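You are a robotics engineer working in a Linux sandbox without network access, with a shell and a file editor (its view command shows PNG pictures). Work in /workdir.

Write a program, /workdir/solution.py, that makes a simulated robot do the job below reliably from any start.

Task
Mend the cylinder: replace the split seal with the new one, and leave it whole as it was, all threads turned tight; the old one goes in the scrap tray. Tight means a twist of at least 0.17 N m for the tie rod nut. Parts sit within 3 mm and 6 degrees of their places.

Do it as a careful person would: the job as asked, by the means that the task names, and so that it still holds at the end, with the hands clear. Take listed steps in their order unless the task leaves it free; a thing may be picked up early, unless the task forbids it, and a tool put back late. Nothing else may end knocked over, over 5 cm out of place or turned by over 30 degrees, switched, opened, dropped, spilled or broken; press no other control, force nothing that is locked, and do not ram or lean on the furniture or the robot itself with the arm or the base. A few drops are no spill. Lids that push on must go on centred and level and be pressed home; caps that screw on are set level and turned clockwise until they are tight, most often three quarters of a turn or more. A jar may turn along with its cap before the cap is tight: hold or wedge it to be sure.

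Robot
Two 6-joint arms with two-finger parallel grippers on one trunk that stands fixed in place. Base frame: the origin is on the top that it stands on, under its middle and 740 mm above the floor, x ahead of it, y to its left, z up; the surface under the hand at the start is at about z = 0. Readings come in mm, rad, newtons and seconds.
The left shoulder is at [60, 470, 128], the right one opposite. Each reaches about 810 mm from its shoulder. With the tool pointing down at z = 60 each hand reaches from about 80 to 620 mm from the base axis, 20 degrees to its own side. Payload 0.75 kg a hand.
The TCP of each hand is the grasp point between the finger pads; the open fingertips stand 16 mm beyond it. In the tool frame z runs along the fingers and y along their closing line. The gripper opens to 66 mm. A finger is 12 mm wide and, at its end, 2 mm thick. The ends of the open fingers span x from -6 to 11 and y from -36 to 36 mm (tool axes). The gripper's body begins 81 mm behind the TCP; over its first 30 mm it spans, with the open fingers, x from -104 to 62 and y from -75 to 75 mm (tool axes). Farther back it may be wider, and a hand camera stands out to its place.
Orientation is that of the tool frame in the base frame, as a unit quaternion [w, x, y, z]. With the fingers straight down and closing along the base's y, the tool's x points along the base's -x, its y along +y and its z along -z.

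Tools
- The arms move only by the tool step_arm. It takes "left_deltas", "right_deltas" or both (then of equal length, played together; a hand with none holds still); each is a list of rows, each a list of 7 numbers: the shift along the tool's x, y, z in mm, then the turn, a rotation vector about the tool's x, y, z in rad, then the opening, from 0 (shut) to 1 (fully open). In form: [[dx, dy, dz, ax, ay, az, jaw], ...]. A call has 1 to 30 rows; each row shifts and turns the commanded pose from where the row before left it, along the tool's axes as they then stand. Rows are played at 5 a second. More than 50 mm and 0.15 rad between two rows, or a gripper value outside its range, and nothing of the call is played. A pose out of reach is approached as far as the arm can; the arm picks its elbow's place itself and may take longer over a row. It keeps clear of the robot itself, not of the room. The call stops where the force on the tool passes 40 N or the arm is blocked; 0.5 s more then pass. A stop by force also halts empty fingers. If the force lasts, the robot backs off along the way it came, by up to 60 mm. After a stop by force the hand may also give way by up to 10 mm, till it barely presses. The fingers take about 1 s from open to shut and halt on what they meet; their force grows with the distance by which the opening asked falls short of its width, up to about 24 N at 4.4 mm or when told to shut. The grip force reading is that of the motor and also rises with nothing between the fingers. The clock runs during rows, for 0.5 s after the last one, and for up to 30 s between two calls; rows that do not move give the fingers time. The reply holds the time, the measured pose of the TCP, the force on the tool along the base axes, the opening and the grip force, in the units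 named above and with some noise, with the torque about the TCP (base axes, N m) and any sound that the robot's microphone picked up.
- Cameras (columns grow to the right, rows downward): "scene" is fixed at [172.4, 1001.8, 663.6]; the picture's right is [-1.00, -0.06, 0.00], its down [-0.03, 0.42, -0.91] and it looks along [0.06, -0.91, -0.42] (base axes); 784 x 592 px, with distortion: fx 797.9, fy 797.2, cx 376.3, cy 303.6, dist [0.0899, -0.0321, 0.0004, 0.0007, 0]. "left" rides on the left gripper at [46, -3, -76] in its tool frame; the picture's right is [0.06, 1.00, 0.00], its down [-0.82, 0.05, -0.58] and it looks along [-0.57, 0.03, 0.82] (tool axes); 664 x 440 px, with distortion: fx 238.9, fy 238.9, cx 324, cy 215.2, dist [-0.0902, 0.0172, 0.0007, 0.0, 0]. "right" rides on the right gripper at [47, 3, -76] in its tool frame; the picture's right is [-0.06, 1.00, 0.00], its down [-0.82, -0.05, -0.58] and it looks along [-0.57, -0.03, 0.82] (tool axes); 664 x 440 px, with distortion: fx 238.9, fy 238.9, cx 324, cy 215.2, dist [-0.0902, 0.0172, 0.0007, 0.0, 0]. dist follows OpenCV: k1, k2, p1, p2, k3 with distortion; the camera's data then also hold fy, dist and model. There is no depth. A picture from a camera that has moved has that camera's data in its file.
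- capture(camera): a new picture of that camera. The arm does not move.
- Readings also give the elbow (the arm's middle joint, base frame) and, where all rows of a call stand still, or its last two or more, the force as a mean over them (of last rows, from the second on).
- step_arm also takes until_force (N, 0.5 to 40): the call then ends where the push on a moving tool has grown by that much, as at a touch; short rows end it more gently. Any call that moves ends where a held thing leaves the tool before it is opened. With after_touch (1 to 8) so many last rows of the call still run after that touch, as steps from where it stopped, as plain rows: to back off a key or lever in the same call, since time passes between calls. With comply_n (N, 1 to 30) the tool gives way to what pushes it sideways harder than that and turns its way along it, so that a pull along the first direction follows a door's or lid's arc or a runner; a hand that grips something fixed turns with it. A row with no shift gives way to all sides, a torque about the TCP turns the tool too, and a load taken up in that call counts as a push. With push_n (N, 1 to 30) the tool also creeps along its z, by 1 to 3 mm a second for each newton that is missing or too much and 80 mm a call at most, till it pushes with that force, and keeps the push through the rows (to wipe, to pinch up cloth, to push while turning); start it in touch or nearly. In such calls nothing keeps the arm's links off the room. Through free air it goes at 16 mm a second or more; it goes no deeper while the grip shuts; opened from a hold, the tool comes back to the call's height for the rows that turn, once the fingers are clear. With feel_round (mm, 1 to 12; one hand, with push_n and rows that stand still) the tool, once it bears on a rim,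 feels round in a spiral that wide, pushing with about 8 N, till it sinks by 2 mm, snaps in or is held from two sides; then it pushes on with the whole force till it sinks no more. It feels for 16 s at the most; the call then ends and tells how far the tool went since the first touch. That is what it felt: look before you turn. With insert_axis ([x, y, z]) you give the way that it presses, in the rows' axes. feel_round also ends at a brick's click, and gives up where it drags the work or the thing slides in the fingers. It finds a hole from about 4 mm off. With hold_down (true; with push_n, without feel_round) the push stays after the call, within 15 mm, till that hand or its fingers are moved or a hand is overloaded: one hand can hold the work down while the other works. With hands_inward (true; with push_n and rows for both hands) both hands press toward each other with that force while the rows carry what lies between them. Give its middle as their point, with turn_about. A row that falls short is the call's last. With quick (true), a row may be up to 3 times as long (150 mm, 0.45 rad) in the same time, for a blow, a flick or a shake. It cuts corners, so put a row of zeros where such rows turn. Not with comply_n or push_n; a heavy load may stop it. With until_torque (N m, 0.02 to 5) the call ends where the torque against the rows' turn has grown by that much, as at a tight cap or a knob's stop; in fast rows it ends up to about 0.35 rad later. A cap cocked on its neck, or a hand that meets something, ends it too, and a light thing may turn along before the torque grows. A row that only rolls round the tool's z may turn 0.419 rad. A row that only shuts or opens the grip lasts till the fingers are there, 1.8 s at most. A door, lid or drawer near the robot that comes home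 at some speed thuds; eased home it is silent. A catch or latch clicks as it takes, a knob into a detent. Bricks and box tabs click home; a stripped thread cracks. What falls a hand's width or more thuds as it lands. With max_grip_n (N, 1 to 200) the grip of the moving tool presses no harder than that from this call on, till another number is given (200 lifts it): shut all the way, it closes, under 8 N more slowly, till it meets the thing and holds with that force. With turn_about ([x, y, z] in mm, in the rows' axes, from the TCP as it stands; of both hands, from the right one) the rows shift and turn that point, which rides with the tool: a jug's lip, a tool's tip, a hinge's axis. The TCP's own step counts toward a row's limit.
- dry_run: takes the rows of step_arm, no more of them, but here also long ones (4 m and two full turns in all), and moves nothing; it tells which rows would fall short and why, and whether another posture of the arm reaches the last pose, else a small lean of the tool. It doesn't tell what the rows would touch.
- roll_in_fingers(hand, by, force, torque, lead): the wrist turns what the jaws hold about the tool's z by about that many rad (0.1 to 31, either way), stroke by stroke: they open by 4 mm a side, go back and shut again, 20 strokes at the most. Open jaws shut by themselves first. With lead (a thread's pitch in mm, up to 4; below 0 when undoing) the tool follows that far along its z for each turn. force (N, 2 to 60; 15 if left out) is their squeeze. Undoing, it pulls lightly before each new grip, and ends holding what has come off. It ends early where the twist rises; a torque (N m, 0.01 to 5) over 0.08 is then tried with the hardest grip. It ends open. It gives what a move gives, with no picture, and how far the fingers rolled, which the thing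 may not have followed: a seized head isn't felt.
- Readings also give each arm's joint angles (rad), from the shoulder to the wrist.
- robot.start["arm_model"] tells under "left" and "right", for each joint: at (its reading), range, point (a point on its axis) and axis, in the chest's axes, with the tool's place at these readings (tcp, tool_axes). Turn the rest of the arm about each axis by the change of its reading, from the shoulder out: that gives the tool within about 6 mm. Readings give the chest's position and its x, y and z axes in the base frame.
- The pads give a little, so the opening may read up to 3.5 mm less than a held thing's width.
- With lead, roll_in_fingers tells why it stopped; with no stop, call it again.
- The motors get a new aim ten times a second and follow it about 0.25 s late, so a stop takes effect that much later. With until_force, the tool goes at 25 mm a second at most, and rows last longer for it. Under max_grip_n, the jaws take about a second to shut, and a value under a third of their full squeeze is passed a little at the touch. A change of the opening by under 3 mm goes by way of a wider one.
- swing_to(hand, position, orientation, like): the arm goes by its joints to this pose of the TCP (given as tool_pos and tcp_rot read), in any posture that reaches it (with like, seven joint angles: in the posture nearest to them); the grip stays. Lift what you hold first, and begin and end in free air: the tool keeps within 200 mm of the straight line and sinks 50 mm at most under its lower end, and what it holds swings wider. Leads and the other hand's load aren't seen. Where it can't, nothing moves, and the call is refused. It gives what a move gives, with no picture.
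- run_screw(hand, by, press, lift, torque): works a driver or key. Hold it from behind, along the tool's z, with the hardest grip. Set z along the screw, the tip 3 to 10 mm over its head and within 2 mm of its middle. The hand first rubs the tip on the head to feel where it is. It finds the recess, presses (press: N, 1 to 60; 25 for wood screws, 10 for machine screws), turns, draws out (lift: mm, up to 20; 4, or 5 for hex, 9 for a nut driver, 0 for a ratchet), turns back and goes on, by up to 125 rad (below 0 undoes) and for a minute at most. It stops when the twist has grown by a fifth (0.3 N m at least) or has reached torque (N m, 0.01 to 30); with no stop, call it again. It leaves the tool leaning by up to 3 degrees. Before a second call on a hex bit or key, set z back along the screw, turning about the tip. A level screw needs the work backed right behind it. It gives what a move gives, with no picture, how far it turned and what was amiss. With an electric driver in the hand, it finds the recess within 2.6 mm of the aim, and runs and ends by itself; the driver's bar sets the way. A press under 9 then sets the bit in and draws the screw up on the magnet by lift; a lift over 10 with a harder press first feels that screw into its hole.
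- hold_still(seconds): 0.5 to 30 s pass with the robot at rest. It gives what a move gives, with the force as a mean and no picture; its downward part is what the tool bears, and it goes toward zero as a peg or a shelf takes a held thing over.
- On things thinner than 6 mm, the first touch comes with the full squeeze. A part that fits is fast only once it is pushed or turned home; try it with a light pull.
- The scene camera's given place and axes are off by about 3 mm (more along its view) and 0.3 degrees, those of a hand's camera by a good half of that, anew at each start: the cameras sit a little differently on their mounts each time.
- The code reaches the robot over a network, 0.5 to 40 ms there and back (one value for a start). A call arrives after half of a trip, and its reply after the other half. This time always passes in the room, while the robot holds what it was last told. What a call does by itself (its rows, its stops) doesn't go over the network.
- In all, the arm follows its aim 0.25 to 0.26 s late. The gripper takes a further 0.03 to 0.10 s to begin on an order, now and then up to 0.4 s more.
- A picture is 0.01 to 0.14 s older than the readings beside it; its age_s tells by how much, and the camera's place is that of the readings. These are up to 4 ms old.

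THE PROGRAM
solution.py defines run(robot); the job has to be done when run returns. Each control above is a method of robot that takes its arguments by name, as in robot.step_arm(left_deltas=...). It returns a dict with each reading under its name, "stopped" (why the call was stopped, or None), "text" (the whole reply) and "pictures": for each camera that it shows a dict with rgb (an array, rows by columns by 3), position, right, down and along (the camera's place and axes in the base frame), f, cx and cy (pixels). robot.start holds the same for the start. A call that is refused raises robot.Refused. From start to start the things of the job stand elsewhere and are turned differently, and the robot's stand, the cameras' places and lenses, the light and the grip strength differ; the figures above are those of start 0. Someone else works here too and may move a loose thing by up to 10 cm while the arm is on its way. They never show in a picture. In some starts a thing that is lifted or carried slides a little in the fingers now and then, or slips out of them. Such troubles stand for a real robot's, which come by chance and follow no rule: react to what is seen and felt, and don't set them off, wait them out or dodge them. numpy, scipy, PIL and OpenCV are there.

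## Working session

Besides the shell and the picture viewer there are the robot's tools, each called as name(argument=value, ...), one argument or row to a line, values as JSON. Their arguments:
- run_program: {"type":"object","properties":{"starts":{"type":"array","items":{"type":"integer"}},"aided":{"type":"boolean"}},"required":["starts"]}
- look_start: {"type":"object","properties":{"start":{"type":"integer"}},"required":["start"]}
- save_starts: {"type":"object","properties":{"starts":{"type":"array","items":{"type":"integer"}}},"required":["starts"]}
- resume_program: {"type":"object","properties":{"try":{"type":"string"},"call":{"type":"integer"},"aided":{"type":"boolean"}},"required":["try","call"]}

Start 0 reads:
time_s: 0.0
left_tool_pos: [272.8, 99.2, 304.4]
left_tcp_rot: [-0.003, 0.001, 1.0, 0.004]
left_ft_force: [0.8, 0.9, -0.4]
left_moment: [0.01, 0.0, 0.01]
left_width: 65.8
left_grasp_force: 0.0
left_joint angles: [1.049, 0.318, 0.0, 0.878, 0.0, 1.957, 1.047]
left_elbow: [132.7, 341.4, 395.6]
right_tool_pos: [262.4, -124.2, 304.1]
right_tcp_rot: [-0.004, -0.001, 1.0, -0.004]
right_ft_force: [0.2, 0.1, 0.2]
right_moment: [0.01, 0.03, 0.0]
right_width: 65.7
right_grasp_force: 0.0
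right_joint angles: [1.04, 0.199, 0.0, 1.054, 0.002, 1.899, 1.038]
right_elbow: [117.8, -370.1, 408.1]
chest position: [-0.1, 0.2, 127.9]
chest axes: [[1.0, -0.0004, 0.0], [0.0004, 1.0, 0.0], [0.0, 0.0, 1.0]]
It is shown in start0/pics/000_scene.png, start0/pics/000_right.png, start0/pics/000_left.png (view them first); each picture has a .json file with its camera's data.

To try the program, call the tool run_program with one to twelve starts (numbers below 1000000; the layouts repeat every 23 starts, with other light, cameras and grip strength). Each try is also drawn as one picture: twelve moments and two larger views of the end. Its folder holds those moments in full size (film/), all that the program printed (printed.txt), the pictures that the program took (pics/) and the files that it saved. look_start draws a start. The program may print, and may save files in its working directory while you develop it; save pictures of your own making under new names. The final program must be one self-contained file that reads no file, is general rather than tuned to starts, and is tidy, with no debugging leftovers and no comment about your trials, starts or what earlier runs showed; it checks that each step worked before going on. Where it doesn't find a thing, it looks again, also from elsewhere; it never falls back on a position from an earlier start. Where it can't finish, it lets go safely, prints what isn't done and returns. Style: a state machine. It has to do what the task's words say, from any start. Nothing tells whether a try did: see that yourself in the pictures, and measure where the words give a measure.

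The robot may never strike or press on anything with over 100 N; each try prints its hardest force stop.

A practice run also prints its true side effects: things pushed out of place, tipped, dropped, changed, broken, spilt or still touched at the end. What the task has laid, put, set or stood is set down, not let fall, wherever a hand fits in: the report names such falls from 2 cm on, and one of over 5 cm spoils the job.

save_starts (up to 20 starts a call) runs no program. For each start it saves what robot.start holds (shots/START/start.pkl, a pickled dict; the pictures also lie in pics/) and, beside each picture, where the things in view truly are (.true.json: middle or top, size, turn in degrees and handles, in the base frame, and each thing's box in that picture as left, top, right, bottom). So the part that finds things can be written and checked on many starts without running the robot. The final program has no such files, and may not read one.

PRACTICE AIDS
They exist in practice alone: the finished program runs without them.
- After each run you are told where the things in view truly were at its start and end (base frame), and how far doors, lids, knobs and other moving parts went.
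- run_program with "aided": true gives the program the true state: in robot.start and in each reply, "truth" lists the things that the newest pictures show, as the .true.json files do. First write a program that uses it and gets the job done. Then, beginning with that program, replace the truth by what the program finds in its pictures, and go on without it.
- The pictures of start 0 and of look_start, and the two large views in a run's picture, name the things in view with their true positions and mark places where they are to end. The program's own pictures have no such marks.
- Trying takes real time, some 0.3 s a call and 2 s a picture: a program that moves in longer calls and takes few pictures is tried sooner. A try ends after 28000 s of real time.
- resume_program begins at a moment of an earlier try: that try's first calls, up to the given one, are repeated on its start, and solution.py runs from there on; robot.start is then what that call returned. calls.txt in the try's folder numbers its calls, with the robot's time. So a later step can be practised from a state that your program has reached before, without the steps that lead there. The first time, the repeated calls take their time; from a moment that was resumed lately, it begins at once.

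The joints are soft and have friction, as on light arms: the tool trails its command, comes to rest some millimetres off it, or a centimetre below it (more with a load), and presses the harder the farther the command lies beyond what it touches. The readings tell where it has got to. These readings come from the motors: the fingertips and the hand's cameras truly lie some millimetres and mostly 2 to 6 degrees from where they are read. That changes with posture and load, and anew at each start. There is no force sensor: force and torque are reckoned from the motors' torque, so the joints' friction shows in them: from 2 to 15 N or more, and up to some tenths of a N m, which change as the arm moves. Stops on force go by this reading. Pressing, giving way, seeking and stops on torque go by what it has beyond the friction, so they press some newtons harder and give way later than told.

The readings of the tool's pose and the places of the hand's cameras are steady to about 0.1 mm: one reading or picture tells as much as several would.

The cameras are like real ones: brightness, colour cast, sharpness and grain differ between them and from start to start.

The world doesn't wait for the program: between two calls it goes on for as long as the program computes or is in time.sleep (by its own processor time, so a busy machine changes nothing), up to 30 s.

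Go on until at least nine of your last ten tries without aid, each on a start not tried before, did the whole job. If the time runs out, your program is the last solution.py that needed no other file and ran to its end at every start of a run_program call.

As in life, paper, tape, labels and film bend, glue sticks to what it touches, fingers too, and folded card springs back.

```bash
cd /workdir; ls -laR . | head -50; cat start0/pics/*.json; nproc; free -g; python3 -c "import numpy, scipy, cv2, PIL; print(numpy.__version__, scipy.__version__, cv2.__version__, PIL.__version__)"; python3 --version
```

```text
.:
total 16
drwxr-xr-x  4 agent agent 4096 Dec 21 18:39 .
drwxr-xr-x 22 root  root  4096 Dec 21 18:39 ..
drwxr-xr-x  2 agent agent 4096 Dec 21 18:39 pics
drwxr-xr-x  3 agent agent 4096 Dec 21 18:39 start0

./pics:
total 8
drwxr-xr-x 2 agent agent 4096 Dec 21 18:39 .
drwxr-xr-x 4 agent agent 4096 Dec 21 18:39 ..

./start0:
total 12
drwxr-xr-x 3 agent agent 4096 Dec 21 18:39 .
drwxr-xr-x 4 agent agent 4096 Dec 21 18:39 ..
drwxr-xr-x 2 agent agent 4096 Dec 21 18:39 pics

./start0/pics:
total 1248
drwxr-xr-x 2 agent agent   4096 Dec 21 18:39 .
drwxr-xr-x 3 agent agent   4096 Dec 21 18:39 ..
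-rw-r--r-- 1 agent agent    269 Jan  1  1970 000_left.json
-rw-r--r-- 1 agent agent 355053 Jan  1  1970 000_left.png
-rw-r--r-- 1 agent agent    272 Jan  1  1970 000_right.json
-rw-r--r-- 1 agent agent 359831 Jan  1  1970 000_right.png
-rw-r--r-- 1 agent agent    275 Jan  1  1970 000_scene.json
-rw-r--r-- 1 agent agent 539667 Jan  1  1970 000_scene.png
{"position": [226.7, 95.6, 381.0], "right": [-0.0594, 0.9982, 0.0093], "down": [0.8196, 0.0435, 0.5713], "along": [0.5699, 0.0416, -0.8207], "f": 238.9, "cx": 324.0, "cy": 215.2, "fy": 238.9, "dist": [-0.0902, 0.0172, 0.0007, 0.0, 0], "model": "radial", "age_s": 0.046}{"position": [216.2, -121.2, 380.2], "right": [0.0568, 0.9984, -0.0083], "down": [0.8207, -0.042, 0.5698], "along": [0.5685, -0.0393, -0.8218], "f": 238.9, "cx": 324.0, "cy": 215.2, "fy": 238.9, "dist": [-0.0902, 0.0172, 0.0007, 0.0, 0], "model": "radial", "age_s": 0.016}{"position": [172.4, 1001.8, 663.6], "right": [-0.9981, -0.0613, 0.0], "down": [-0.0255, 0.4154, -0.9093], "along": [0.0557, -0.9076, -0.4162], "f": 797.9, "cx": 376.3, "cy": 303.6, "fy": 797.2, "dist": [0.0899, -0.0321, 0.0004, 0.0007, 0], "model": "radial", "age_s": 0.109}2
               total        used        free      shared  buff/cache   available
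Mem:               3           0           3           0           0           3
Swap:              0           0           0
2.3.5 1.16.1 4.12.0 12.3.0
Python 3.13.15
```

View /workdir/start0/pics/000_scene.png

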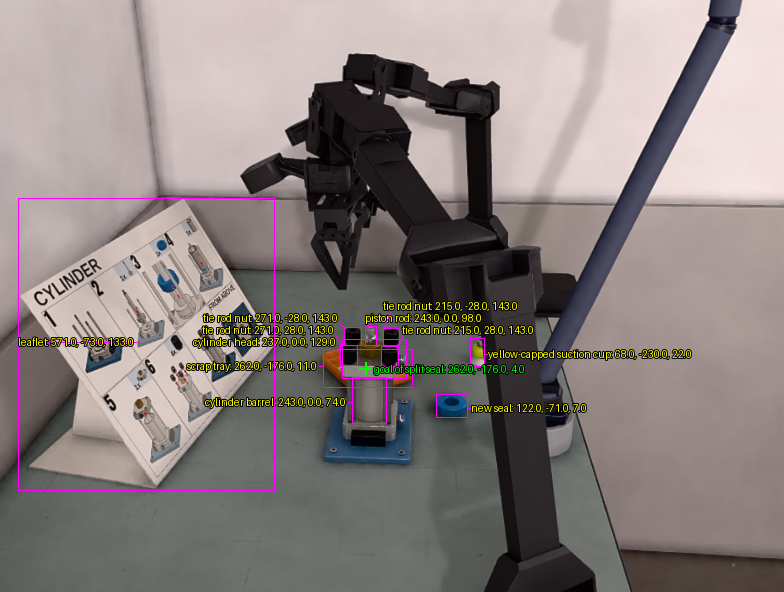

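View /workdir/start0/pics/000_right.png

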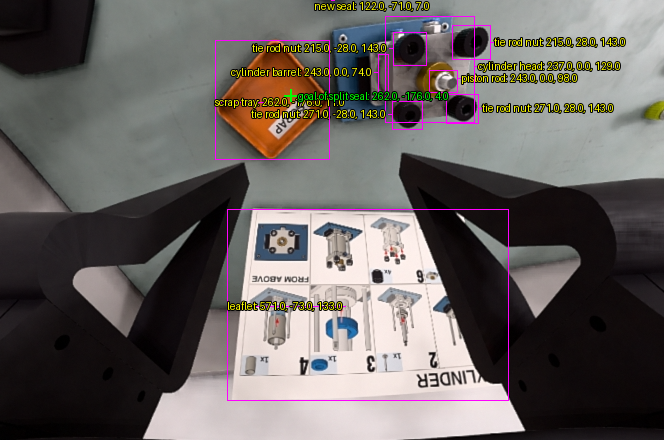

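View /workdir/start0/pics/000_left.png

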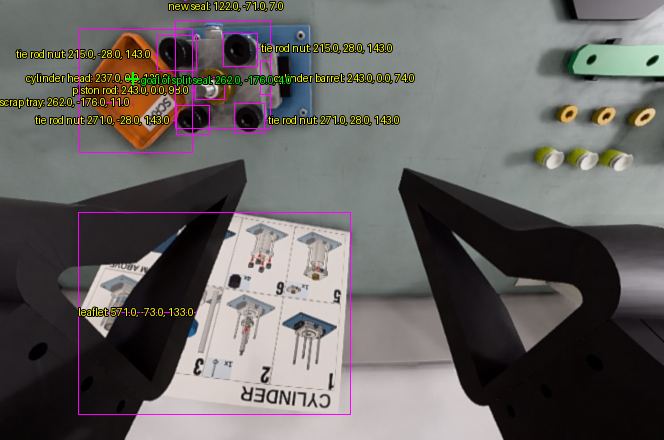

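save_starts(
  starts=[0,1,2,3,4,5,6,7,8,9,10,11],
)

```text
shots/0: start.pkl, pics/000_scene.true.json, pics/000_right.true.json, pics/000_left.true.json
shots/1: start.pkl, pics/000_scene.true.json, pics/000_right.true.json, pics/000_left.true.json
shots/2: start.pkl, pics/000_scene.true.json, pics/000_right.true.json, pics/000_left.true.json
shots/3: start.pkl, pics/000_scene.true.json, pics/000_right.true.json, pics/000_left.true.json
shots/4: start.pkl, pics/000_scene.true.json, pics/000_right.true.json, pics/000_left.true.json
shots/5: start.pkl, pics/000_scene.true.json, pics/000_right.true.json, pics/000_left.true.json
shots/6: start.pkl, pics/000_scene.true.json, pics/000_right.true.json, pics/000_left.true.json
shots/7: start.pkl, pics/000_scene.true.json, pics/000_right.true.json, pics/000_left.true.json
shots/8: start.pkl, pics/000_scene.true.json, pics/000_right.true.json, pics/000_left.true.json
shots/9: start.pkl, pics/000_scene.true.json, pics/000_right.true.json, pics/000_left.true.json
shots/10: start.pkl, pics/000_scene.true.json, pics/000_right.true.json, pics/000_left.true.json
shots/11: start.pkl, pics/000_scene.true.json, pics/000_right.true.json, pics/000_left.true.json
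```

```bash
cd /workdir; ls -la shots/0 shots/0/pics; cat shots/0/pics/*.true.json; python3 -c "
import pickle
d=pickle.load(open('shots/0/start.pkl','rb'))
for k,v in d.items():
    if k=='pictures':
        for c,p in v.items(): print(c,{a:(b if a!='rgb' else b.shape) for a,b in p.items()})
    else: print(k,':',v)
"
```

```text
shots/0:
total 3092
drwxr-xr-x  3 agent agent    4096 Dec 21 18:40 .
drwxr-xr-x 14 agent agent    4096 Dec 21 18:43 ..
drwxr-xr-x  2 agent agent    4096 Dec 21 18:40 pics
-rw-r--r--  1 agent agent 3150305 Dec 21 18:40 start.pkl

shots/0/pics:
total 1276
drwxr-xr-x 2 agent agent   4096 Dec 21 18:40 .
drwxr-xr-x 3 agent agent   4096 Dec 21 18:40 ..
-rw-r--r-- 1 agent agent    269 Jan  1  1970 000_left.json
-rw-r--r-- 1 agent agent 356009 Jan  1  1970 000_left.png
-rw-r--r-- 1 agent agent   1938 Jan  1  1970 000_left.true.json
-rw-r--r-- 1 agent agent    272 Jan  1  1970 000_right.json
-rw-r--r-- 1 agent agent 361144 Jan  1  1970 000_right.png
-rw-r--r-- 1 agent agent   1939 Jan  1  1970 000_right.true.json
-rw-r--r-- 1 agent agent    275 Jan  1  1970 000_scene.json
-rw-r--r-- 1 agent agent 551005 Jan  1  1970 000_scene.png
-rw-r--r-- 1 agent agent   1979 Jan  1  1970 000_scene.true.json
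{"time_s": 0.0, "things": [{"name": "piston rod", "centre": [243.0, 0.0, 98.0], "size": [49.0, 49.0, 152.0], "yaw": -90.0, "tilt": 0, "foot_top_z": [22.0, 174.0], "box": [195, 77, 224, 99]}, {"name": "new seal", "centre": [122.0, -71.0, 7.0], "size": [49.0, 48.0, 14.0], "yaw": -128.0, "tilt": 0, "foot_top_z": [0.0, 14.0], "box": [168, -18, 204, -4]}, {"name": "cylinder barrel", "centre": [243.0, 0.0, 74.0], "size": [56.0, 56.0, 80.0], "yaw": -90.0, "tilt": 0, "foot_top_z": [34.0, 114.0], "box": [260, 60, 270, 94]}, {"name": "cylinder head", "centre": [237.0, 0.0, 129.0], "size": [76.0, 88.0, 39.0], "yaw": -90.0, "tilt": 0, "foot_top_z": [110.0, 149.0], "box": [175, 20, 270, 128]}, {"name": "tie rod nut", "centre": [215.0, 28.0, 143.0], "size": [23.0, 22.0, 22.0], "yaw": -90.0, "tilt": 0, "foot_top_z": [132.0, 154.0], "box": [223, 33, 257, 66]}, {"name": "tie rod nut", "centre": [271.0, 28.0, 143.0], "size": [23.0, 22.0, 22.0], "yaw": -90.0, "tilt": 0, "foot_top_z": [132.0, 154.0], "box": [234, 103, 264, 133]}, {"name": "tie rod nut", "centre": [215.0, -28.0, 143.0], "size": [23.0, 22.0, 22.0], "yaw": -90.0, "tilt": 0, "foot_top_z": [132.0, 154.0], "box": [157, 35, 196, 70]}, {"name": "tie rod nut", "centre": [271.0, -28.0, 143.0], "size": [23.0, 22.0, 22.0], "yaw": -90.0, "tilt": 0, "foot_top_z": [132.0, 154.0], "box": [176, 105, 209, 134]}, {"name": "scrap tray", "top": [262.0, -176.0, 4.0], "size": [118.0, 98.0], "yaw": -56.0}, {"name": "scrap tray", "centre": [262.0, -176.0, 11.0], "size": [130.0, 110.0, 22.0], "yaw": -56.0, "tilt": 0, "foot_top_z": [0.0, 22.0], "box": [79, 29, 192, 152]}, {"name": "yellow-capped suction cup", "centre": [68.0, -230.0, 22.0], "size": [36.0, 36.0, 43.0], "yaw": -80.0, "tilt": 0, "foot_top_z": [0.0, 43.0]}, {"name": "leaflet", "centre":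 [571.0, -73.0, 133.0], "size": [420.0, 193.0, 265.0], "yaw": -101.0, "tilt": 0, "foot_top_z": [0.0, 265.0], "box": [78, 212, 350, 414]}]}{"time_s": 0.0, "things": [{"name": "piston rod", "centre": [243.0, 0.0, 98.0], "size": [49.0, 49.0, 152.0], "yaw": -90.0, "tilt": 0, "foot_top_z": [22.0, 174.0], "box": [429, 70, 457, 92]}, {"name": "new seal", "centre": [122.0, -71.0, 7.0], "size": [49.0, 48.0, 14.0], "yaw": -128.0, "tilt": 0, "foot_top_z": [0.0, 14.0], "box": [314, -22, 354, -3]}, {"name": "cylinder barrel", "centre": [243.0, 0.0, 74.0], "size": [56.0, 56.0, 80.0], "yaw": -90.0, "tilt": 0, "foot_top_z": [34.0, 114.0], "box": [378, 54, 388, 93]}, {"name": "cylinder head", "centre": [237.0, 0.0, 129.0], "size": [76.0, 88.0, 39.0], "yaw": -90.0, "tilt": 0, "foot_top_z": [110.0, 149.0], "box": [385, 16, 474, 122]}, {"name": "tie rod nut", "centre": [215.0, 28.0, 143.0], "size": [23.0, 22.0, 22.0], "yaw": -90.0, "tilt": 0, "foot_top_z": [132.0, 154.0], "box": [452, 25, 490, 59]}, {"name": "tie rod nut", "centre": [271.0, 28.0, 143.0], "size": [23.0, 22.0, 22.0], "yaw": -90.0, "tilt": 0, "foot_top_z": [132.0, 154.0], "box": [446, 94, 478, 123]}, {"name": "tie rod nut", "centre": [215.0, -28.0, 143.0], "size": [23.0, 22.0, 22.0], "yaw": -90.0, "tilt": 0, "foot_top_z": [132.0, 154.0], "box": [393, 32, 426, 65]}, {"name": "tie rod nut", "centre": [271.0, -28.0, 143.0], "size": [23.0, 22.0, 22.0], "yaw": -90.0, "tilt": 0, "foot_top_z": [132.0, 154.0], "box": [392, 101, 422, 129]}, {"name": "scrap tray", "top": [262.0, -176.0, 4.0], "size": [118.0, 98.0], "yaw": -56.0}, {"name": "scrap tray", "centre": [262.0, -176.0, 11.0], "size": [130.0, 110.0, 22.0], "yaw": -56.0, "tilt": 0, "foot_top_z": [0.0, 22.0], "box": [215, 40, 329, 159]}, {"name": "yellow-capped suction cup", "centre":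 [68.0, -230.0, 22.0], "size": [36.0, 36.0, 43.0], "yaw": -80.0, "tilt": 0, "foot_top_z": [0.0, 43.0]}, {"name": "leaflet", "centre": [571.0, -73.0, 133.0], "size": [420.0, 193.0, 265.0], "yaw": -101.0, "tilt": 0, "foot_top_z": [0.0, 265.0], "box": [227, 209, 508, 400]}]}{"time_s": 0.0, "things": [{"name": "piston rod", "centre": [243.0, 0.0, 98.0], "size": [49.0, 49.0, 152.0], "yaw": -90.0, "tilt": 0, "foot_top_z": [22.0, 174.0], "box": [365, 326, 376, 345]}, {"name": "new seal", "centre": [122.0, -71.0, 7.0], "size": [49.0, 48.0, 14.0], "yaw": -128.0, "tilt": 0, "foot_top_z": [0.0, 14.0], "box": [436, 394, 467, 417]}, {"name": "cylinder barrel", "centre": [243.0, 0.0, 74.0], "size": [56.0, 56.0, 80.0], "yaw": -90.0, "tilt": 0, "foot_top_z": [34.0, 114.0], "box": [352, 377, 386, 423]}, {"name": "cylinder head", "centre": [237.0, 0.0, 129.0], "size": [76.0, 88.0, 39.0], "yaw": -90.0, "tilt": 0, "foot_top_z": [110.0, 149.0], "box": [342, 339, 406, 378]}, {"name": "tie rod nut", "centre": [215.0, 28.0, 143.0], "size": [23.0, 22.0, 22.0], "yaw": -90.0, "tilt": 0, "foot_top_z": [132.0, 154.0], "box": [381, 345, 398, 366]}, {"name": "tie rod nut", "centre": [271.0, 28.0, 143.0], "size": [23.0, 22.0, 22.0], "yaw": -90.0, "tilt": 0, "foot_top_z": [132.0, 154.0], "box": [340, 345, 357, 365]}, {"name": "tie rod nut", "centre": [215.0, -28.0, 143.0], "size": [23.0, 22.0, 22.0], "yaw": -90.0, "tilt": 0, "foot_top_z": [132.0, 154.0], "box": [383, 328, 399, 346]}, {"name": "tie rod nut", "centre": [271.0, -28.0, 143.0], "size": [23.0, 22.0, 22.0], "yaw": -90.0, "tilt": 0, "foot_top_z": [132.0, 154.0], "box": [344, 327, 361, 345]}, {"name": "scrap tray", "top": [262.0, -176.0, 4.0], "size": [118.0, 98.0], "yaw": -56.0}, {"name": "scrap tray", "centre": [262.0, -176.0, 11.0], "size": [130.0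, 110.0, 22.0], "yaw": -56.0, "tilt": 0, "foot_top_z": [0.0, 22.0], "box": [323, 349, 412, 387]}, {"name": "yellow-capped suction cup", "centre": [68.0, -230.0, 22.0], "size": [36.0, 36.0, 43.0], "yaw": -80.0, "tilt": 0, "foot_top_z": [0.0, 43.0], "box": [470, 338, 484, 366]}, {"name": "leaflet", "centre": [571.0, -73.0, 133.0], "size": [420.0, 193.0, 265.0], "yaw": -101.0, "tilt": 0, "foot_top_z": [0.0, 265.0], "box": [18, 198, 274, 490]}]}stopped : None
text : time_s: 0.0
left_tool_pos: [272.8, 99.2, 304.4]
left_tcp_rot: [-0.003, 0.001, 1.0, 0.004]
left_ft_force: [0.8, 0.9, -0.4]
left_moment: [0.01, 0.0, 0.01]
left_width: 65.8
left_grasp_force: 0.0
left_joint angles: [1.049, 0.318, 0.0, 0.878, 0.0, 1.957, 1.047]
left_elbow: [132.7, 341.4, 395.6]
right_tool_pos: [262.4, -124.2, 304.1]
right_tcp_rot: [-0.004, -0.001, 1.0, -0.004]
right_ft_force: [0.2, 0.1, 0.2]
right_moment: [0.01, 0.03, 0.0]
right_width: 65.7
right_grasp_force: 0.0
right_joint angles: [1.04, 0.199, 0.0, 1.054, 0.002, 1.899, 1.038]
right_elbow: [117.8, -370.1, 408.1]
chest position: [-0.1, 0.2, 127.9]
chest axes: [[1.0, -0.0004, 0.0], [0.0004, 1.0, 0.0], [0.0, 0.0, 1.0]]
time_s : 0.0
left_tool_pos : [272.8, 99.2, 304.4]
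left_tcp_rot : [-0.003, 0.001, 1.0, 0.004]
left_ft_force : [0.8, 0.9, -0.4]
left_moment : [0.01, 0.0, 0.01]
left_width : 65.8
left_grasp_force : 0.0
left_joint angles : [1.049, 0.318, 0.0, 0.878, 0.0, 1.957, 1.047]
left_elbow : [132.7, 341.4, 395.6]
right_tool_pos : [262.4, -124.2, 304.1]
right_tcp_rot : [-0.004, -0.001, 1.0, -0.004]
right_ft_force : [0.2, 0.1, 0.2]
right_moment : [0.01, 0.03, 0.0]
right_width : 65.7
right_grasp_force : 0.0
right_joint angles : [1.04, 0.199, 0.0, 1.054, 0.002, 1.899, 1.038]
right_elbow : [117.8, -370.1, 408.1]
chest position : [-0.1, 0.2, 127.9]
chest axes : [[1.0, -0.0004, 0.0], [0.0004, 1.0, 0.0], [0.0, 0.0, 1.0]]
scene {'position': array([ 172.4, 1001.8,  663.6]), 'right': array([-0.9981, -0.0613,  0.    ]), 'down': array([-0.0255,  0.4154, -0.9093]), 'along': array([ 0.0557, -0.9076, -0.4162]), 'f': 797.9, 'cx': 376.3, 'cy': 303.6, 'fy': 797.2, 'dist': array([ 0.0899, -0.0321,  0.0004,  0.0007,  0.    ]), 'model': 'radial', 'age_s': 0.109, 'rgb': (592, 784, 3)}
right {'position': array([ 216.2, -121.2,  380.2]), 'right': array([ 0.0568,  0.9984, -0.0083]), 'down': array([ 0.8207, -0.042 ,  0.5698]), 'along': array([ 0.5685, -0.0393, -0.8218]), 'f': 238.9, 'cx': 324.0, 'cy': 215.2, 'fy': 238.9, 'dist': array([-0.0902,  0.0172,  0.0007,  0.    ,  0.    ]), 'model': 'radial', 'age_s': 0.016, 'rgb': (440, 664, 3)}
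left {'position': array([226.7,  95.6, 381. ]), 'right': array([-0.0594,  0.9982,  0.0093]), 'down': array([0.8196, 0.0435, 0.5713]), 'along': array([ 0.5699,  0.0416, -0.8207]), 'f': 238.9, 'cx': 324.0, 'cy': 215.2, 'fy': 238.9, 'dist': array([-0.0902,  0.0172,  0.0007,  0.    ,  0.    ]), 'model': 'radial', 'age_s': 0.046, 'rgb': (440, 664, 3)}
arm_model : {'left': {'at': [1.04947, 0.31817, 0.0, 0.87808, 0.00052, 1.95599, 1.04772], 'range': [[-3.05433, 3.05433], [-1.81514, 1.22173], [0.0, 0.0], [0.03491, 3.10669], [-3.05433, 3.05433], [-1.8326, 2.19911], [-3.05433, 3.05433]], 'point': [[60.0, 470.0, -48.0], [60.0, 470.0, 0.0], [60.0, 470.0, 0.0], [134.9, 339.6, 266.4], [227.6, 178.2, 339.5], [274.0, 97.5, 376.1], [273.4, 98.4, 271.4]], 'axis': [[0.0, 0.0, -1.0], [0.8671, 0.4981, 0.0], [0.0, 0.0, 0.0], [0.8671, 0.4981, 0.0], [-0.4636, 0.807, -0.3658], [0.8672, 0.4979, -0.0004], [0.0057, -0.009, 0.9999]], 'slides': [False, False, False, False, False, False, False], 'tcp': [272.9, 99.3, 176.4], 'tool_axes': [[-1.0, 0.0011, 0.0049], [0.0012, 1.0, 0.009], [-0.0049, 0.009, -0.9999]]}, 'right': {'at': [1.03987, 0.19967, 0.0, 1.05383, 0.00244, 1.89874, 1.03777], 'range': [[-3.05433, 3.05433], [-1.81514, 1.22173], [0.0, 0.0], [0.03491, 3.10669], [-3.05433, 3.05433], [-1.8326, 2.19911], [-3.05433, 3.05433]], 'point': [[60.0, -470.0, -48.0], [60.0, -470.0, 0.0], [60.0, -470.0, 0.0], [119.7, -368.4, 282.3], [215.9, -204.5, 344.7], [264.0, -122.6, 375.9], [263.2, -123.4, 271.1]], 'axis': [[0.0, 0.0, 1.0], [-0.8624, 0.5063, 0.0], [0.0, 0.0, 0.0], [-0.8624, 0.5063, 0.0], [0.481, 0.8193, 0.3121], [-0.8627, 0.5057, 0.0022], [-0.0073, -0.008, -0.9999]], 'slides': [False, False, False, False, False, False, False], 'tcp': [262.6, -124.2, 176.1], 'tool_axes': [[-1.0, -0.0021, 0.0065], [-0.0022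, 1.0, -0.008], [-0.0065, -0.008, -0.9999]]}}
```

```bash
cd /workdir; mkdir -p tools v; cat > tools/ls_truth.py <<'E'
import json,glob,sys,pickle
for s in sorted(int(x.split('/')[1]) for x in glob.glob('shots/*')):
    T={}
    seen=set()
    out=[]
    for c in ['scene','left','right']:
        for t in json.load(open(f'shots/{s}/pics/000_{c}.true.json'))['things']:
            if 'centre' not in t: continue
            k=(t['name'],tuple(t['centre']))
            if k in seen: continue
            seen.add(k); out.append(t)
    d=pickle.load(open(f'shots/{s}/start.pkl','rb'))
    print('START',s, d['left_tool_pos'],d['right_tool_pos'], d['pictures']['scene']['position'], d['pictures']['left']['f'])
    for t in out: print('   ',t['name'],t['centre'],t['size'],t['yaw'],t['foot_top_z'])
E
python3 tools/ls_truth.py
python3 -c "
from PIL import Image
for c,(w,h) in dict(scene=(784,592),left=(664,440),right=(664,440)).items():
    im=Image.new('RGB',(w*3,h*2))
    for i in range(6): im.paste(Image.open(f'shots/{i}/pics/000_{c}.png'),((i%3)*w,(i//3)*h))
    im.save(f'v/m_{c}.png')
"
```

```text
START 0 [272.8, 99.2, 304.4] [262.4, -124.2, 304.1] [ 172.4 1001.8  663.6] 238.9
    piston rod [243.0, 0.0, 98.0] [49.0, 49.0, 152.0] -90.0 [22.0, 174.0]
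    new seal [122.0, -71.0, 7.0] [49.0, 48.0, 14.0] -128.0 [0.0, 14.0]
    cylinder barrel [243.0, 0.0, 74.0] [56.0, 56.0, 80.0] -90.0 [34.0, 114.0]
    cylinder head [237.0, 0.0, 129.0] [76.0, 88.0, 39.0] -90.0 [110.0, 149.0]
    tie rod nut [215.0, 28.0, 143.0] [23.0, 22.0, 22.0] -90.0 [132.0, 154.0]
    tie rod nut [271.0, 28.0, 143.0] [23.0, 22.0, 22.0] -90.0 [132.0, 154.0]
    tie rod nut [215.0, -28.0, 143.0] [23.0, 22.0, 22.0] -90.0 [132.0, 154.0]
    tie rod nut [271.0, -28.0, 143.0] [23.0, 22.0, 22.0] -90.0 [132.0, 154.0]
    scrap tray [262.0, -176.0, 11.0] [130.0, 110.0, 22.0] -56.0 [0.0, 22.0]
    yellow-capped suction cup [68.0, -230.0, 22.0] [36.0, 36.0, 43.0] -80.0 [0.0, 43.0]
    leaflet [571.0, -73.0, 133.0] [420.0, 193.0, 265.0] -101.0 [0.0, 265.0]
START 1 [300.9, 469.8, 325.8] [334.6, -459.2, 327.7] [-298.8  600.3  788.1] 238.9
    piston rod [243.0, -100.0, 98.0] [49.0, 49.0, 152.0] -90.0 [22.0, 174.0]
    new seal [131.0, -213.0, 7.0] [49.0, 48.0, 14.0] 105.0 [0.0, 14.0]
    cylinder barrel [243.0, -100.0, 74.0] [56.0, 56.0, 80.0] -90.0 [34.0, 114.0]
    cylinder head [237.0, -100.0, 129.0] [76.0, 88.0, 39.0] -90.0 [110.0, 149.0]
    tie rod nut [215.0, -72.0, 143.0] [23.0, 22.0, 22.0] -90.0 [132.0, 154.0]
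    tie rod nut [271.0, -72.0, 143.0] [23.0, 22.0, 22.0] -90.0 [132.0, 154.0]
    tie rod nut [215.0, -128.0, 143.0] [23.0, 22.0, 22.0] -90.0 [132.0, 154.0]
    tie rod nut [271.0, -128.0, 143.0] [23.0, 22.0, 22.0] -90.0 [132.0, 154.0]
    bellows cup [348.0, 445.0, 15.0] [28.0, 28.0, 30.0] -90.0 [0.0, 30.0]
    bellows cup [348.0, 510.0, 15.0] [28.0, 28.0, 30.0] -90.0 [0.0, 30.0]
    brass stem nut [278.0, 445.0, 7.0] [26.0, 25.0, 14.0] -90.0 [0.0, 14.0]
    brass stem nut [278.0, 510.0, 7.0] [26.0, 25.0, 14.0] -90.0 [0.0, 14.0]
    backing plate [206.0, 450.0, 16.0] [216.0, 34.0, 8.0] -90.0 [12.0, 20.0]
    bellows cup [348.0, 380.0, 15.0] [28.0, 28.0, 30.0] -90.0 [0.0, 30.0]
    brass stem nut [278.0, 380.0, 7.0] [26.0, 25.0, 14.0] -90.0 [0.0, 14.0]
START 2 [300.9, 470.3, 326.0] [367.7, -450.9, 305.5] [-397.8 -389.6  841.1] 238.9
    piston rod [243.0, -100.0, 98.0] [49.0, 49.0, 152.0] -90.0 [22.0, 174.0]
    new seal [183.0, 10.0, 7.0] [49.0, 48.0, 14.0] 108.0 [0.0, 14.0]
    cylinder barrel [243.0, -100.0, 74.0] [56.0, 56.0, 80.0] -90.0 [34.0, 114.0]
    cylinder head [237.0, -100.0, 129.0] [76.0, 88.0, 39.0] -90.0 [110.0, 149.0]
    tie rod nut [215.0, -72.0, 143.0] [23.0, 22.0, 22.0] -90.0 [132.0, 154.0]
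    tie rod nut [271.0, -72.0, 143.0] [23.0, 22.0, 22.0] -90.0 [132.0, 154.0]
    tie rod nut [215.0, -128.0, 143.0] [23.0, 22.0, 22.0] -90.0 [132.0, 154.0]
    tie rod nut [271.0, -128.0, 143.0] [23.0, 22.0, 22.0] -90.0 [132.0, 154.0]
    bellows cup [348.0, 445.0, 15.0] [28.0, 28.0, 30.0] -90.0 [0.0, 30.0]
    bellows cup [348.0, 510.0, 15.0] [28.0, 28.0, 30.0] -90.0 [0.0, 30.0]
    brass stem nut [278.0, 445.0, 7.0] [26.0, 25.0, 14.0] -90.0 [0.0, 14.0]
    brass stem nut [278.0, 510.0, 7.0] [26.0, 25.0, 14.0] -90.0 [0.0, 14.0]
    backing plate [206.0, 450.0, 16.0] [216.0, 34.0, 8.0] -90.0 [12.0, 20.0]
    bellows cup [348.0, 380.0, 15.0] [28.0, 28.0, 30.0] -90.0 [0.0, 30.0]
    brass stem nut [278.0, 380.0, 7.0] [26.0, 25.0, 14.0] -90.0 [0.0, 14.0]
START 3 [276.8, 87.6, 303.5] [310.8, -170.4, 304.3] [ -87.  -248.6 1024.9] 238.9
    piston rod [243.0, 0.0, 98.0] [49.0, 49.0, 152.0] -90.0 [22.0, 174.0]
    new seal [76.0, -81.0, 7.0] [49.0, 48.0, 14.0] 63.0 [0.0, 14.0]
    cylinder barrel [243.0, 0.0, 74.0] [56.0, 56.0, 80.0] -90.0 [34.0, 114.0]
    cylinder head [237.0, 0.0, 129.0] [76.0, 88.0, 39.0] -90.0 [110.0, 149.0]
    tie rod nut [215.0, 28.0, 143.0] [23.0, 22.0, 22.0] -90.0 [132.0, 154.0]
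    tie rod nut [271.0, 28.0, 143.0] [23.0, 22.0, 22.0] -90.0 [132.0, 154.0]
    tie rod nut [215.0, -28.0, 143.0] [23.0, 22.0, 22.0] -90.0 [132.0, 154.0]
    tie rod nut [271.0, -28.0, 143.0] [23.0, 22.0, 22.0] -90.0 [132.0, 154.0]
    scrap tray [243.0, -290.0, 11.0] [130.0, 110.0, 22.0] -90.0 [0.0, 22.0]
    leaflet [537.0, 103.0, 133.0] [420.0, 193.0, 265.0] -89.0 [0.0, 265.0]
    yellow-capped suction cup [68.0, -230.0, 22.0] [36.0, 36.0, 43.0] -80.0 [0.0, 43.0]
START 4 [279.8, 77.3, 303.9] [312.6, -167.1, 304.6] [-260.4  231.   795.5] 238.9
    piston rod [243.0, 0.0, 98.0] [49.0, 49.0, 152.0] -90.0 [22.0, 174.0]
    new seal [311.0, -159.0, 7.0] [49.0, 48.0, 14.0] 177.0 [0.0, 14.0]
    cylinder barrel [243.0, 0.0, 74.0] [56.0, 56.0, 80.0] -90.0 [34.0, 114.0]
    cylinder head [237.0, 0.0, 129.0] [76.0, 88.0, 39.0] -90.0 [110.0, 149.0]
    tie rod nut [215.0, 28.0, 143.0] [23.0, 22.0, 22.0] -90.0 [132.0, 154.0]
    tie rod nut [271.0, 28.0, 143.0] [23.0, 22.0, 22.0] -90.0 [132.0, 154.0]
    tie rod nut [215.0, -28.0, 143.0] [23.0, 22.0, 22.0] -90.0 [132.0, 154.0]
    tie rod nut [271.0, -28.0, 143.0] [23.0, 22.0, 22.0] -90.0 [132.0, 154.0]
    leaflet [517.0, -71.0, 133.0] [420.0, 193.0, 265.0] -70.0 [0.0, 265.0]
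    scrap tray [180.0, -187.0, 11.0] [130.0, 110.0, 22.0] 7.0 [0.0, 22.0]
START 5 [300.6, 470.0, 326.5] [379.9, -437.0, 305.5] [-45.4 579.1 954.3] 238.9
    piston rod [243.0, -100.0, 98.0] [49.0, 49.0, 152.0] -90.0 [22.0, 174.0]
    new seal [356.0, -78.0, 7.0] [49.0, 48.0, 14.0] -105.0 [0.0, 14.0]
    cylinder barrel [243.0, -100.0, 74.0] [56.0, 56.0, 80.0] -90.0 [34.0, 114.0]
    cylinder head [237.0, -100.0, 129.0] [76.0, 88.0, 39.0] -90.0 [110.0, 149.0]
    tie rod nut [215.0, -72.0, 143.0] [23.0, 22.0, 22.0] -90.0 [132.0, 154.0]
    tie rod nut [271.0, -72.0, 143.0] [23.0, 22.0, 22.0] -90.0 [132.0, 154.0]
    tie rod nut [215.0, -128.0, 143.0] [23.0, 22.0, 22.0] -90.0 [132.0, 154.0]
    tie rod nut [271.0, -128.0, 143.0] [23.0, 22.0, 22.0] -90.0 [132.0, 154.0]
    bellows cup [348.0, 445.0, 15.0] [28.0, 28.0, 30.0] -90.0 [0.0, 30.0]
    bellows cup [348.0, 510.0, 15.0] [28.0, 28.0, 30.0] -90.0 [0.0, 30.0]
    brass stem nut [278.0, 445.0, 7.0] [26.0, 25.0, 14.0] -90.0 [0.0, 14.0]
    brass stem nut [278.0, 510.0, 7.0] [26.0, 25.0, 14.0] -90.0 [0.0, 14.0]
    backing plate [206.0, 450.0, 16.0] [216.0, 34.0, 8.0] -90.0 [12.0, 20.0]
    bellows cup [348.0, 380.0, 15.0] [28.0, 28.0, 30.0] -90.0 [0.0, 30.0]
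    brass stem nut [278.0, 380.0, 7.0] [26.0, 25.0, 14.0] -90.0 [0.0, 14.0]
START 6 [300.5, 470.3, 325.9] [359.5, -451.1, 305.4] [-153.9 -430.9  967.4] 238.9
    piston rod [243.0, -100.0, 98.0] [49.0, 49.0, 152.0] -90.0 [22.0, 174.0]
    new seal [76.0, -134.0, 7.0] [49.0, 48.0, 14.0] -179.0 [0.0, 14.0]
    cylinder barrel [243.0, -100.0, 74.0] [56.0, 56.0, 80.0] -90.0 [34.0, 114.0]
    cylinder head [237.0, -100.0, 129.0] [76.0, 88.0, 39.0] -90.0 [110.0, 149.0]
    tie rod nut [215.0, -72.0, 143.0] [23.0, 22.0, 22.0] -90.0 [132.0, 154.0]
    tie rod nut [271.0, -72.0, 143.0] [23.0, 22.0, 22.0] -90.0 [132.0, 154.0]
    tie rod nut [215.0, -128.0, 143.0] [23.0, 22.0, 22.0] -90.0 [132.0, 154.0]
    tie rod nut [271.0, -128.0, 143.0] [23.0, 22.0, 22.0] -90.0 [132.0, 154.0]
    bellows cup [348.0, 445.0, 15.0] [28.0, 28.0, 30.0] -90.0 [0.0, 30.0]
    bellows cup [348.0, 510.0, 15.0] [28.0, 28.0, 30.0] -90.0 [0.0, 30.0]
    brass stem nut [278.0, 445.0, 7.0] [26.0, 25.0, 14.0] -90.0 [0.0, 14.0]
    brass stem nut [278.0, 510.0, 7.0] [26.0, 25.0, 14.0] -90.0 [0.0, 14.0]
    backing plate [206.0, 450.0, 16.0] [216.0, 34.0, 8.0] -90.0 [12.0, 20.0]
    bellows cup [348.0, 380.0, 15.0] [28.0, 28.0, 30.0] -90.0 [0.0, 30.0]
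    brass stem nut [278.0, 380.0, 7.0] [26.0, 25.0, 14.0] -90.0 [0.0, 14.0]
START 7 [396.7, 470.6, 301.9] [347.2, -471.7, 305.7] [-275.4  521.5  918.2] 238.9
    piston rod [243.0, -100.0, 98.0] [49.0, 49.0, 152.0] -90.0 [22.0, 174.0]
    new seal [135.0, -40.0, 7.0] [49.0, 48.0, 14.0] 106.0 [0.0, 14.0]
    cylinder barrel [243.0, -100.0, 74.0] [56.0, 56.0, 80.0] -90.0 [34.0, 114.0]
    cylinder head [237.0, -100.0, 129.0] [76.0, 88.0, 39.0] -90.0 [110.0, 149.0]
    tie rod nut [215.0, -72.0, 143.0] [23.0, 22.0, 22.0] -90.0 [132.0, 154.0]
    tie rod nut [271.0, -72.0, 143.0] [23.0, 22.0, 22.0] -90.0 [132.0, 154.0]
    tie rod nut [215.0, -128.0, 143.0] [23.0, 22.0, 22.0] -90.0 [132.0, 154.0]
    tie rod nut [271.0, -128.0, 143.0] [23.0, 22.0, 22.0] -90.0 [132.0, 154.0]
    bellows cup [348.0, 445.0, 15.0] [28.0, 28.0, 30.0] -90.0 [0.0, 30.0]
    bellows cup [348.0, 510.0, 15.0] [28.0, 28.0, 30.0] -90.0 [0.0, 30.0]
    bellows cup [348.0, 380.0, 15.0] [28.0, 28.0, 30.0] -90.0 [0.0, 30.0]
    brass stem nut [278.0, 445.0, 7.0] [26.0, 25.0, 14.0] -90.0 [0.0, 14.0]
    brass stem nut [278.0, 510.0, 7.0] [26.0, 25.0, 14.0] -90.0 [0.0, 14.0]
    brass stem nut [278.0, 380.0, 7.0] [26.0, 25.0, 14.0] -90.0 [0.0, 14.0]
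    leaflet [597.0, 700.0, 133.0] [420.0, 193.0, 265.0] -90.0 [0.0, 265.0]
START 8 [300.3, 469.7, 326.5] [299.1, -433.6, 305.9] [-161.   602.6  875.9] 238.9
    piston rod [243.0, -100.0, 98.0] [49.0, 49.0, 152.0] -90.0 [22.0, 174.0]
    new seal [102.0, -105.0, 7.0] [49.0, 48.0, 14.0] -154.0 [0.0, 14.0]
    cylinder barrel [243.0, -100.0, 74.0] [56.0, 56.0, 80.0] -90.0 [34.0, 114.0]
    cylinder head [237.0, -100.0, 129.0] [76.0, 88.0, 39.0] -90.0 [110.0, 149.0]
    tie rod nut [215.0, -72.0, 143.0] [23.0, 22.0, 22.0] -90.0 [132.0, 154.0]
    tie rod nut [271.0, -72.0, 143.0] [23.0, 22.0, 22.0] -90.0 [132.0, 154.0]
    tie rod nut [215.0, -128.0, 143.0] [23.0, 22.0, 22.0] -90.0 [132.0, 154.0]
    tie rod nut [271.0, -128.0, 143.0] [23.0, 22.0, 22.0] -90.0 [132.0, 154.0]
    scrap tray [243.0, -390.0, 11.0] [130.0, 110.0, 22.0] -90.0 [0.0, 22.0]
    bellows cup [348.0, 445.0, 15.0] [28.0, 28.0, 30.0] -90.0 [0.0, 30.0]
    bellows cup [348.0, 510.0, 15.0] [28.0, 28.0, 30.0] -90.0 [0.0, 30.0]
    brass stem nut [278.0, 445.0, 7.0] [26.0, 25.0, 14.0] -90.0 [0.0, 14.0]
    brass stem nut [278.0, 510.0, 7.0] [26.0, 25.0, 14.0] -90.0 [0.0, 14.0]
    backing plate [206.0, 450.0, 16.0] [216.0, 34.0, 8.0] -90.0 [12.0, 20.0]
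    bellows cup [348.0, 380.0, 15.0] [28.0, 28.0, 30.0] -90.0 [0.0, 30.0]
START 9 [300.7, 469.8, 331.1] [279.3, -312.1, 334.3] [-198.5 -374.6 1007.3] 238.9
    piston rod [243.0, -100.0, 98.0] [49.0, 49.0, 152.0] -90.0 [22.0, 174.0]
    new seal [59.0, -147.0, 7.0] [49.0, 48.0, 14.0] -18.0 [0.0, 14.0]
    cylinder barrel [243.0, -100.0, 74.0] [56.0, 56.0, 80.0] -90.0 [34.0, 114.0]
    cylinder head [237.0, -100.0, 129.0] [76.0, 88.0, 39.0] -90.0 [110.0, 149.0]
    tie rod nut [215.0, -72.0, 143.0] [23.0, 22.0, 22.0] -90.0 [132.0, 154.0]
    tie rod nut [271.0, -72.0, 143.0] [23.0, 22.0, 22.0] -90.0 [132.0, 154.0]
    tie rod nut [215.0, -128.0, 143.0] [23.0, 22.0, 22.0] -90.0 [132.0, 154.0]
    tie rod nut [271.0, -128.0, 143.0] [23.0, 22.0, 22.0] -90.0 [132.0, 154.0]
    bellows cup [348.0, 445.0, 15.0] [28.0, 28.0, 30.0] -90.0 [0.0, 30.0]
    bellows cup [348.0, 510.0, 15.0] [28.0, 28.0, 30.0] -90.0 [0.0, 30.0]
    brass stem nut [278.0, 445.0, 7.0] [26.0, 25.0, 14.0] -90.0 [0.0, 14.0]
    brass stem nut [278.0, 510.0, 7.0] [26.0, 25.0, 14.0] -90.0 [0.0, 14.0]
    backing plate [206.0, 450.0, 16.0] [216.0, 34.0, 8.0] -90.0 [12.0, 20.0]
    bellows cup [348.0, 380.0, 15.0] [28.0, 28.0, 30.0] -90.0 [0.0, 30.0]
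    brass stem nut [278.0, 380.0, 7.0] [26.0, 25.0, 14.0] -90.0 [0.0, 14.0]
START 10 [282.4, 67.2, 304.2] [296.3, -194.8, 304.8] [-313.6  558.7  366.2] 238.9
    piston rod [243.0, 0.0, 98.0] [49.0, 49.0, 152.0] -90.0 [22.0, 174.0]
    new seal [132.0, -129.0, 7.0] [49.0, 48.0, 14.0] -86.0 [0.0, 14.0]
    cylinder barrel [243.0, 0.0, 74.0] [56.0, 56.0, 80.0] -90.0 [34.0, 114.0]
    cylinder head [237.0, 0.0, 129.0] [76.0, 88.0, 39.0] -90.0 [110.0, 149.0]
    tie rod nut [215.0, 28.0, 143.0] [23.0, 22.0, 22.0] -90.0 [132.0, 154.0]
    tie rod nut [271.0, 28.0, 143.0] [23.0, 22.0, 22.0] -90.0 [132.0, 154.0]
    tie rod nut [215.0, -28.0, 143.0] [23.0, 22.0, 22.0] -90.0 [132.0, 154.0]
    tie rod nut [271.0, -28.0, 143.0] [23.0, 22.0, 22.0] -90.0 [132.0, 154.0]
    scrap tray [243.0, -290.0, 11.0] [130.0, 110.0, 22.0] -90.0 [0.0, 22.0]
    leaflet [510.0, 6.0, 133.0] [420.0, 193.0, 265.0] -93.0 [0.0, 265.0]
    yellow-capped suction cup [68.0, -230.0, 22.0] [36.0, 36.0, 43.0] -80.0 [0.0, 43.0]
START 11 [274.3, 95.6, 304.2] [261.9, -124.4, 329.1] [-526.3  592.2  801.3] 238.9
    piston rod [243.0, 0.0, 98.0] [49.0, 49.0, 152.0] -90.0 [22.0, 174.0]
    new seal [108.0, -55.0, 7.0] [49.0, 48.0, 14.0] -174.0 [0.0, 14.0]
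    cylinder barrel [243.0, 0.0, 74.0] [56.0, 56.0, 80.0] -90.0 [34.0, 114.0]
    cylinder head [237.0, 0.0, 129.0] [76.0, 88.0, 39.0] -90.0 [110.0, 149.0]
    tie rod nut [215.0, 28.0, 143.0] [23.0, 22.0, 22.0] -90.0 [132.0, 154.0]
    tie rod nut [271.0, 28.0, 143.0] [23.0, 22.0, 22.0] -90.0 [132.0, 154.0]
    tie rod nut [215.0, -28.0, 143.0] [23.0, 22.0, 22.0] -90.0 [132.0, 154.0]
    tie rod nut [271.0, -28.0, 143.0] [23.0, 22.0, 22.0] -90.0 [132.0, 154.0]
    scrap tray [286.0, -146.0, 11.0] [130.0, 110.0, 22.0] 92.0 [0.0, 22.0]
    leaflet [531.0, 74.0, 133.0] [420.0, 193.0, 265.0] -74.0 [0.0, 265.0]
    yellow-capped suction cup [68.0, -230.0, 22.0] [36.0, 36.0, 43.0] -80.0 [0.0, 43.0]
```

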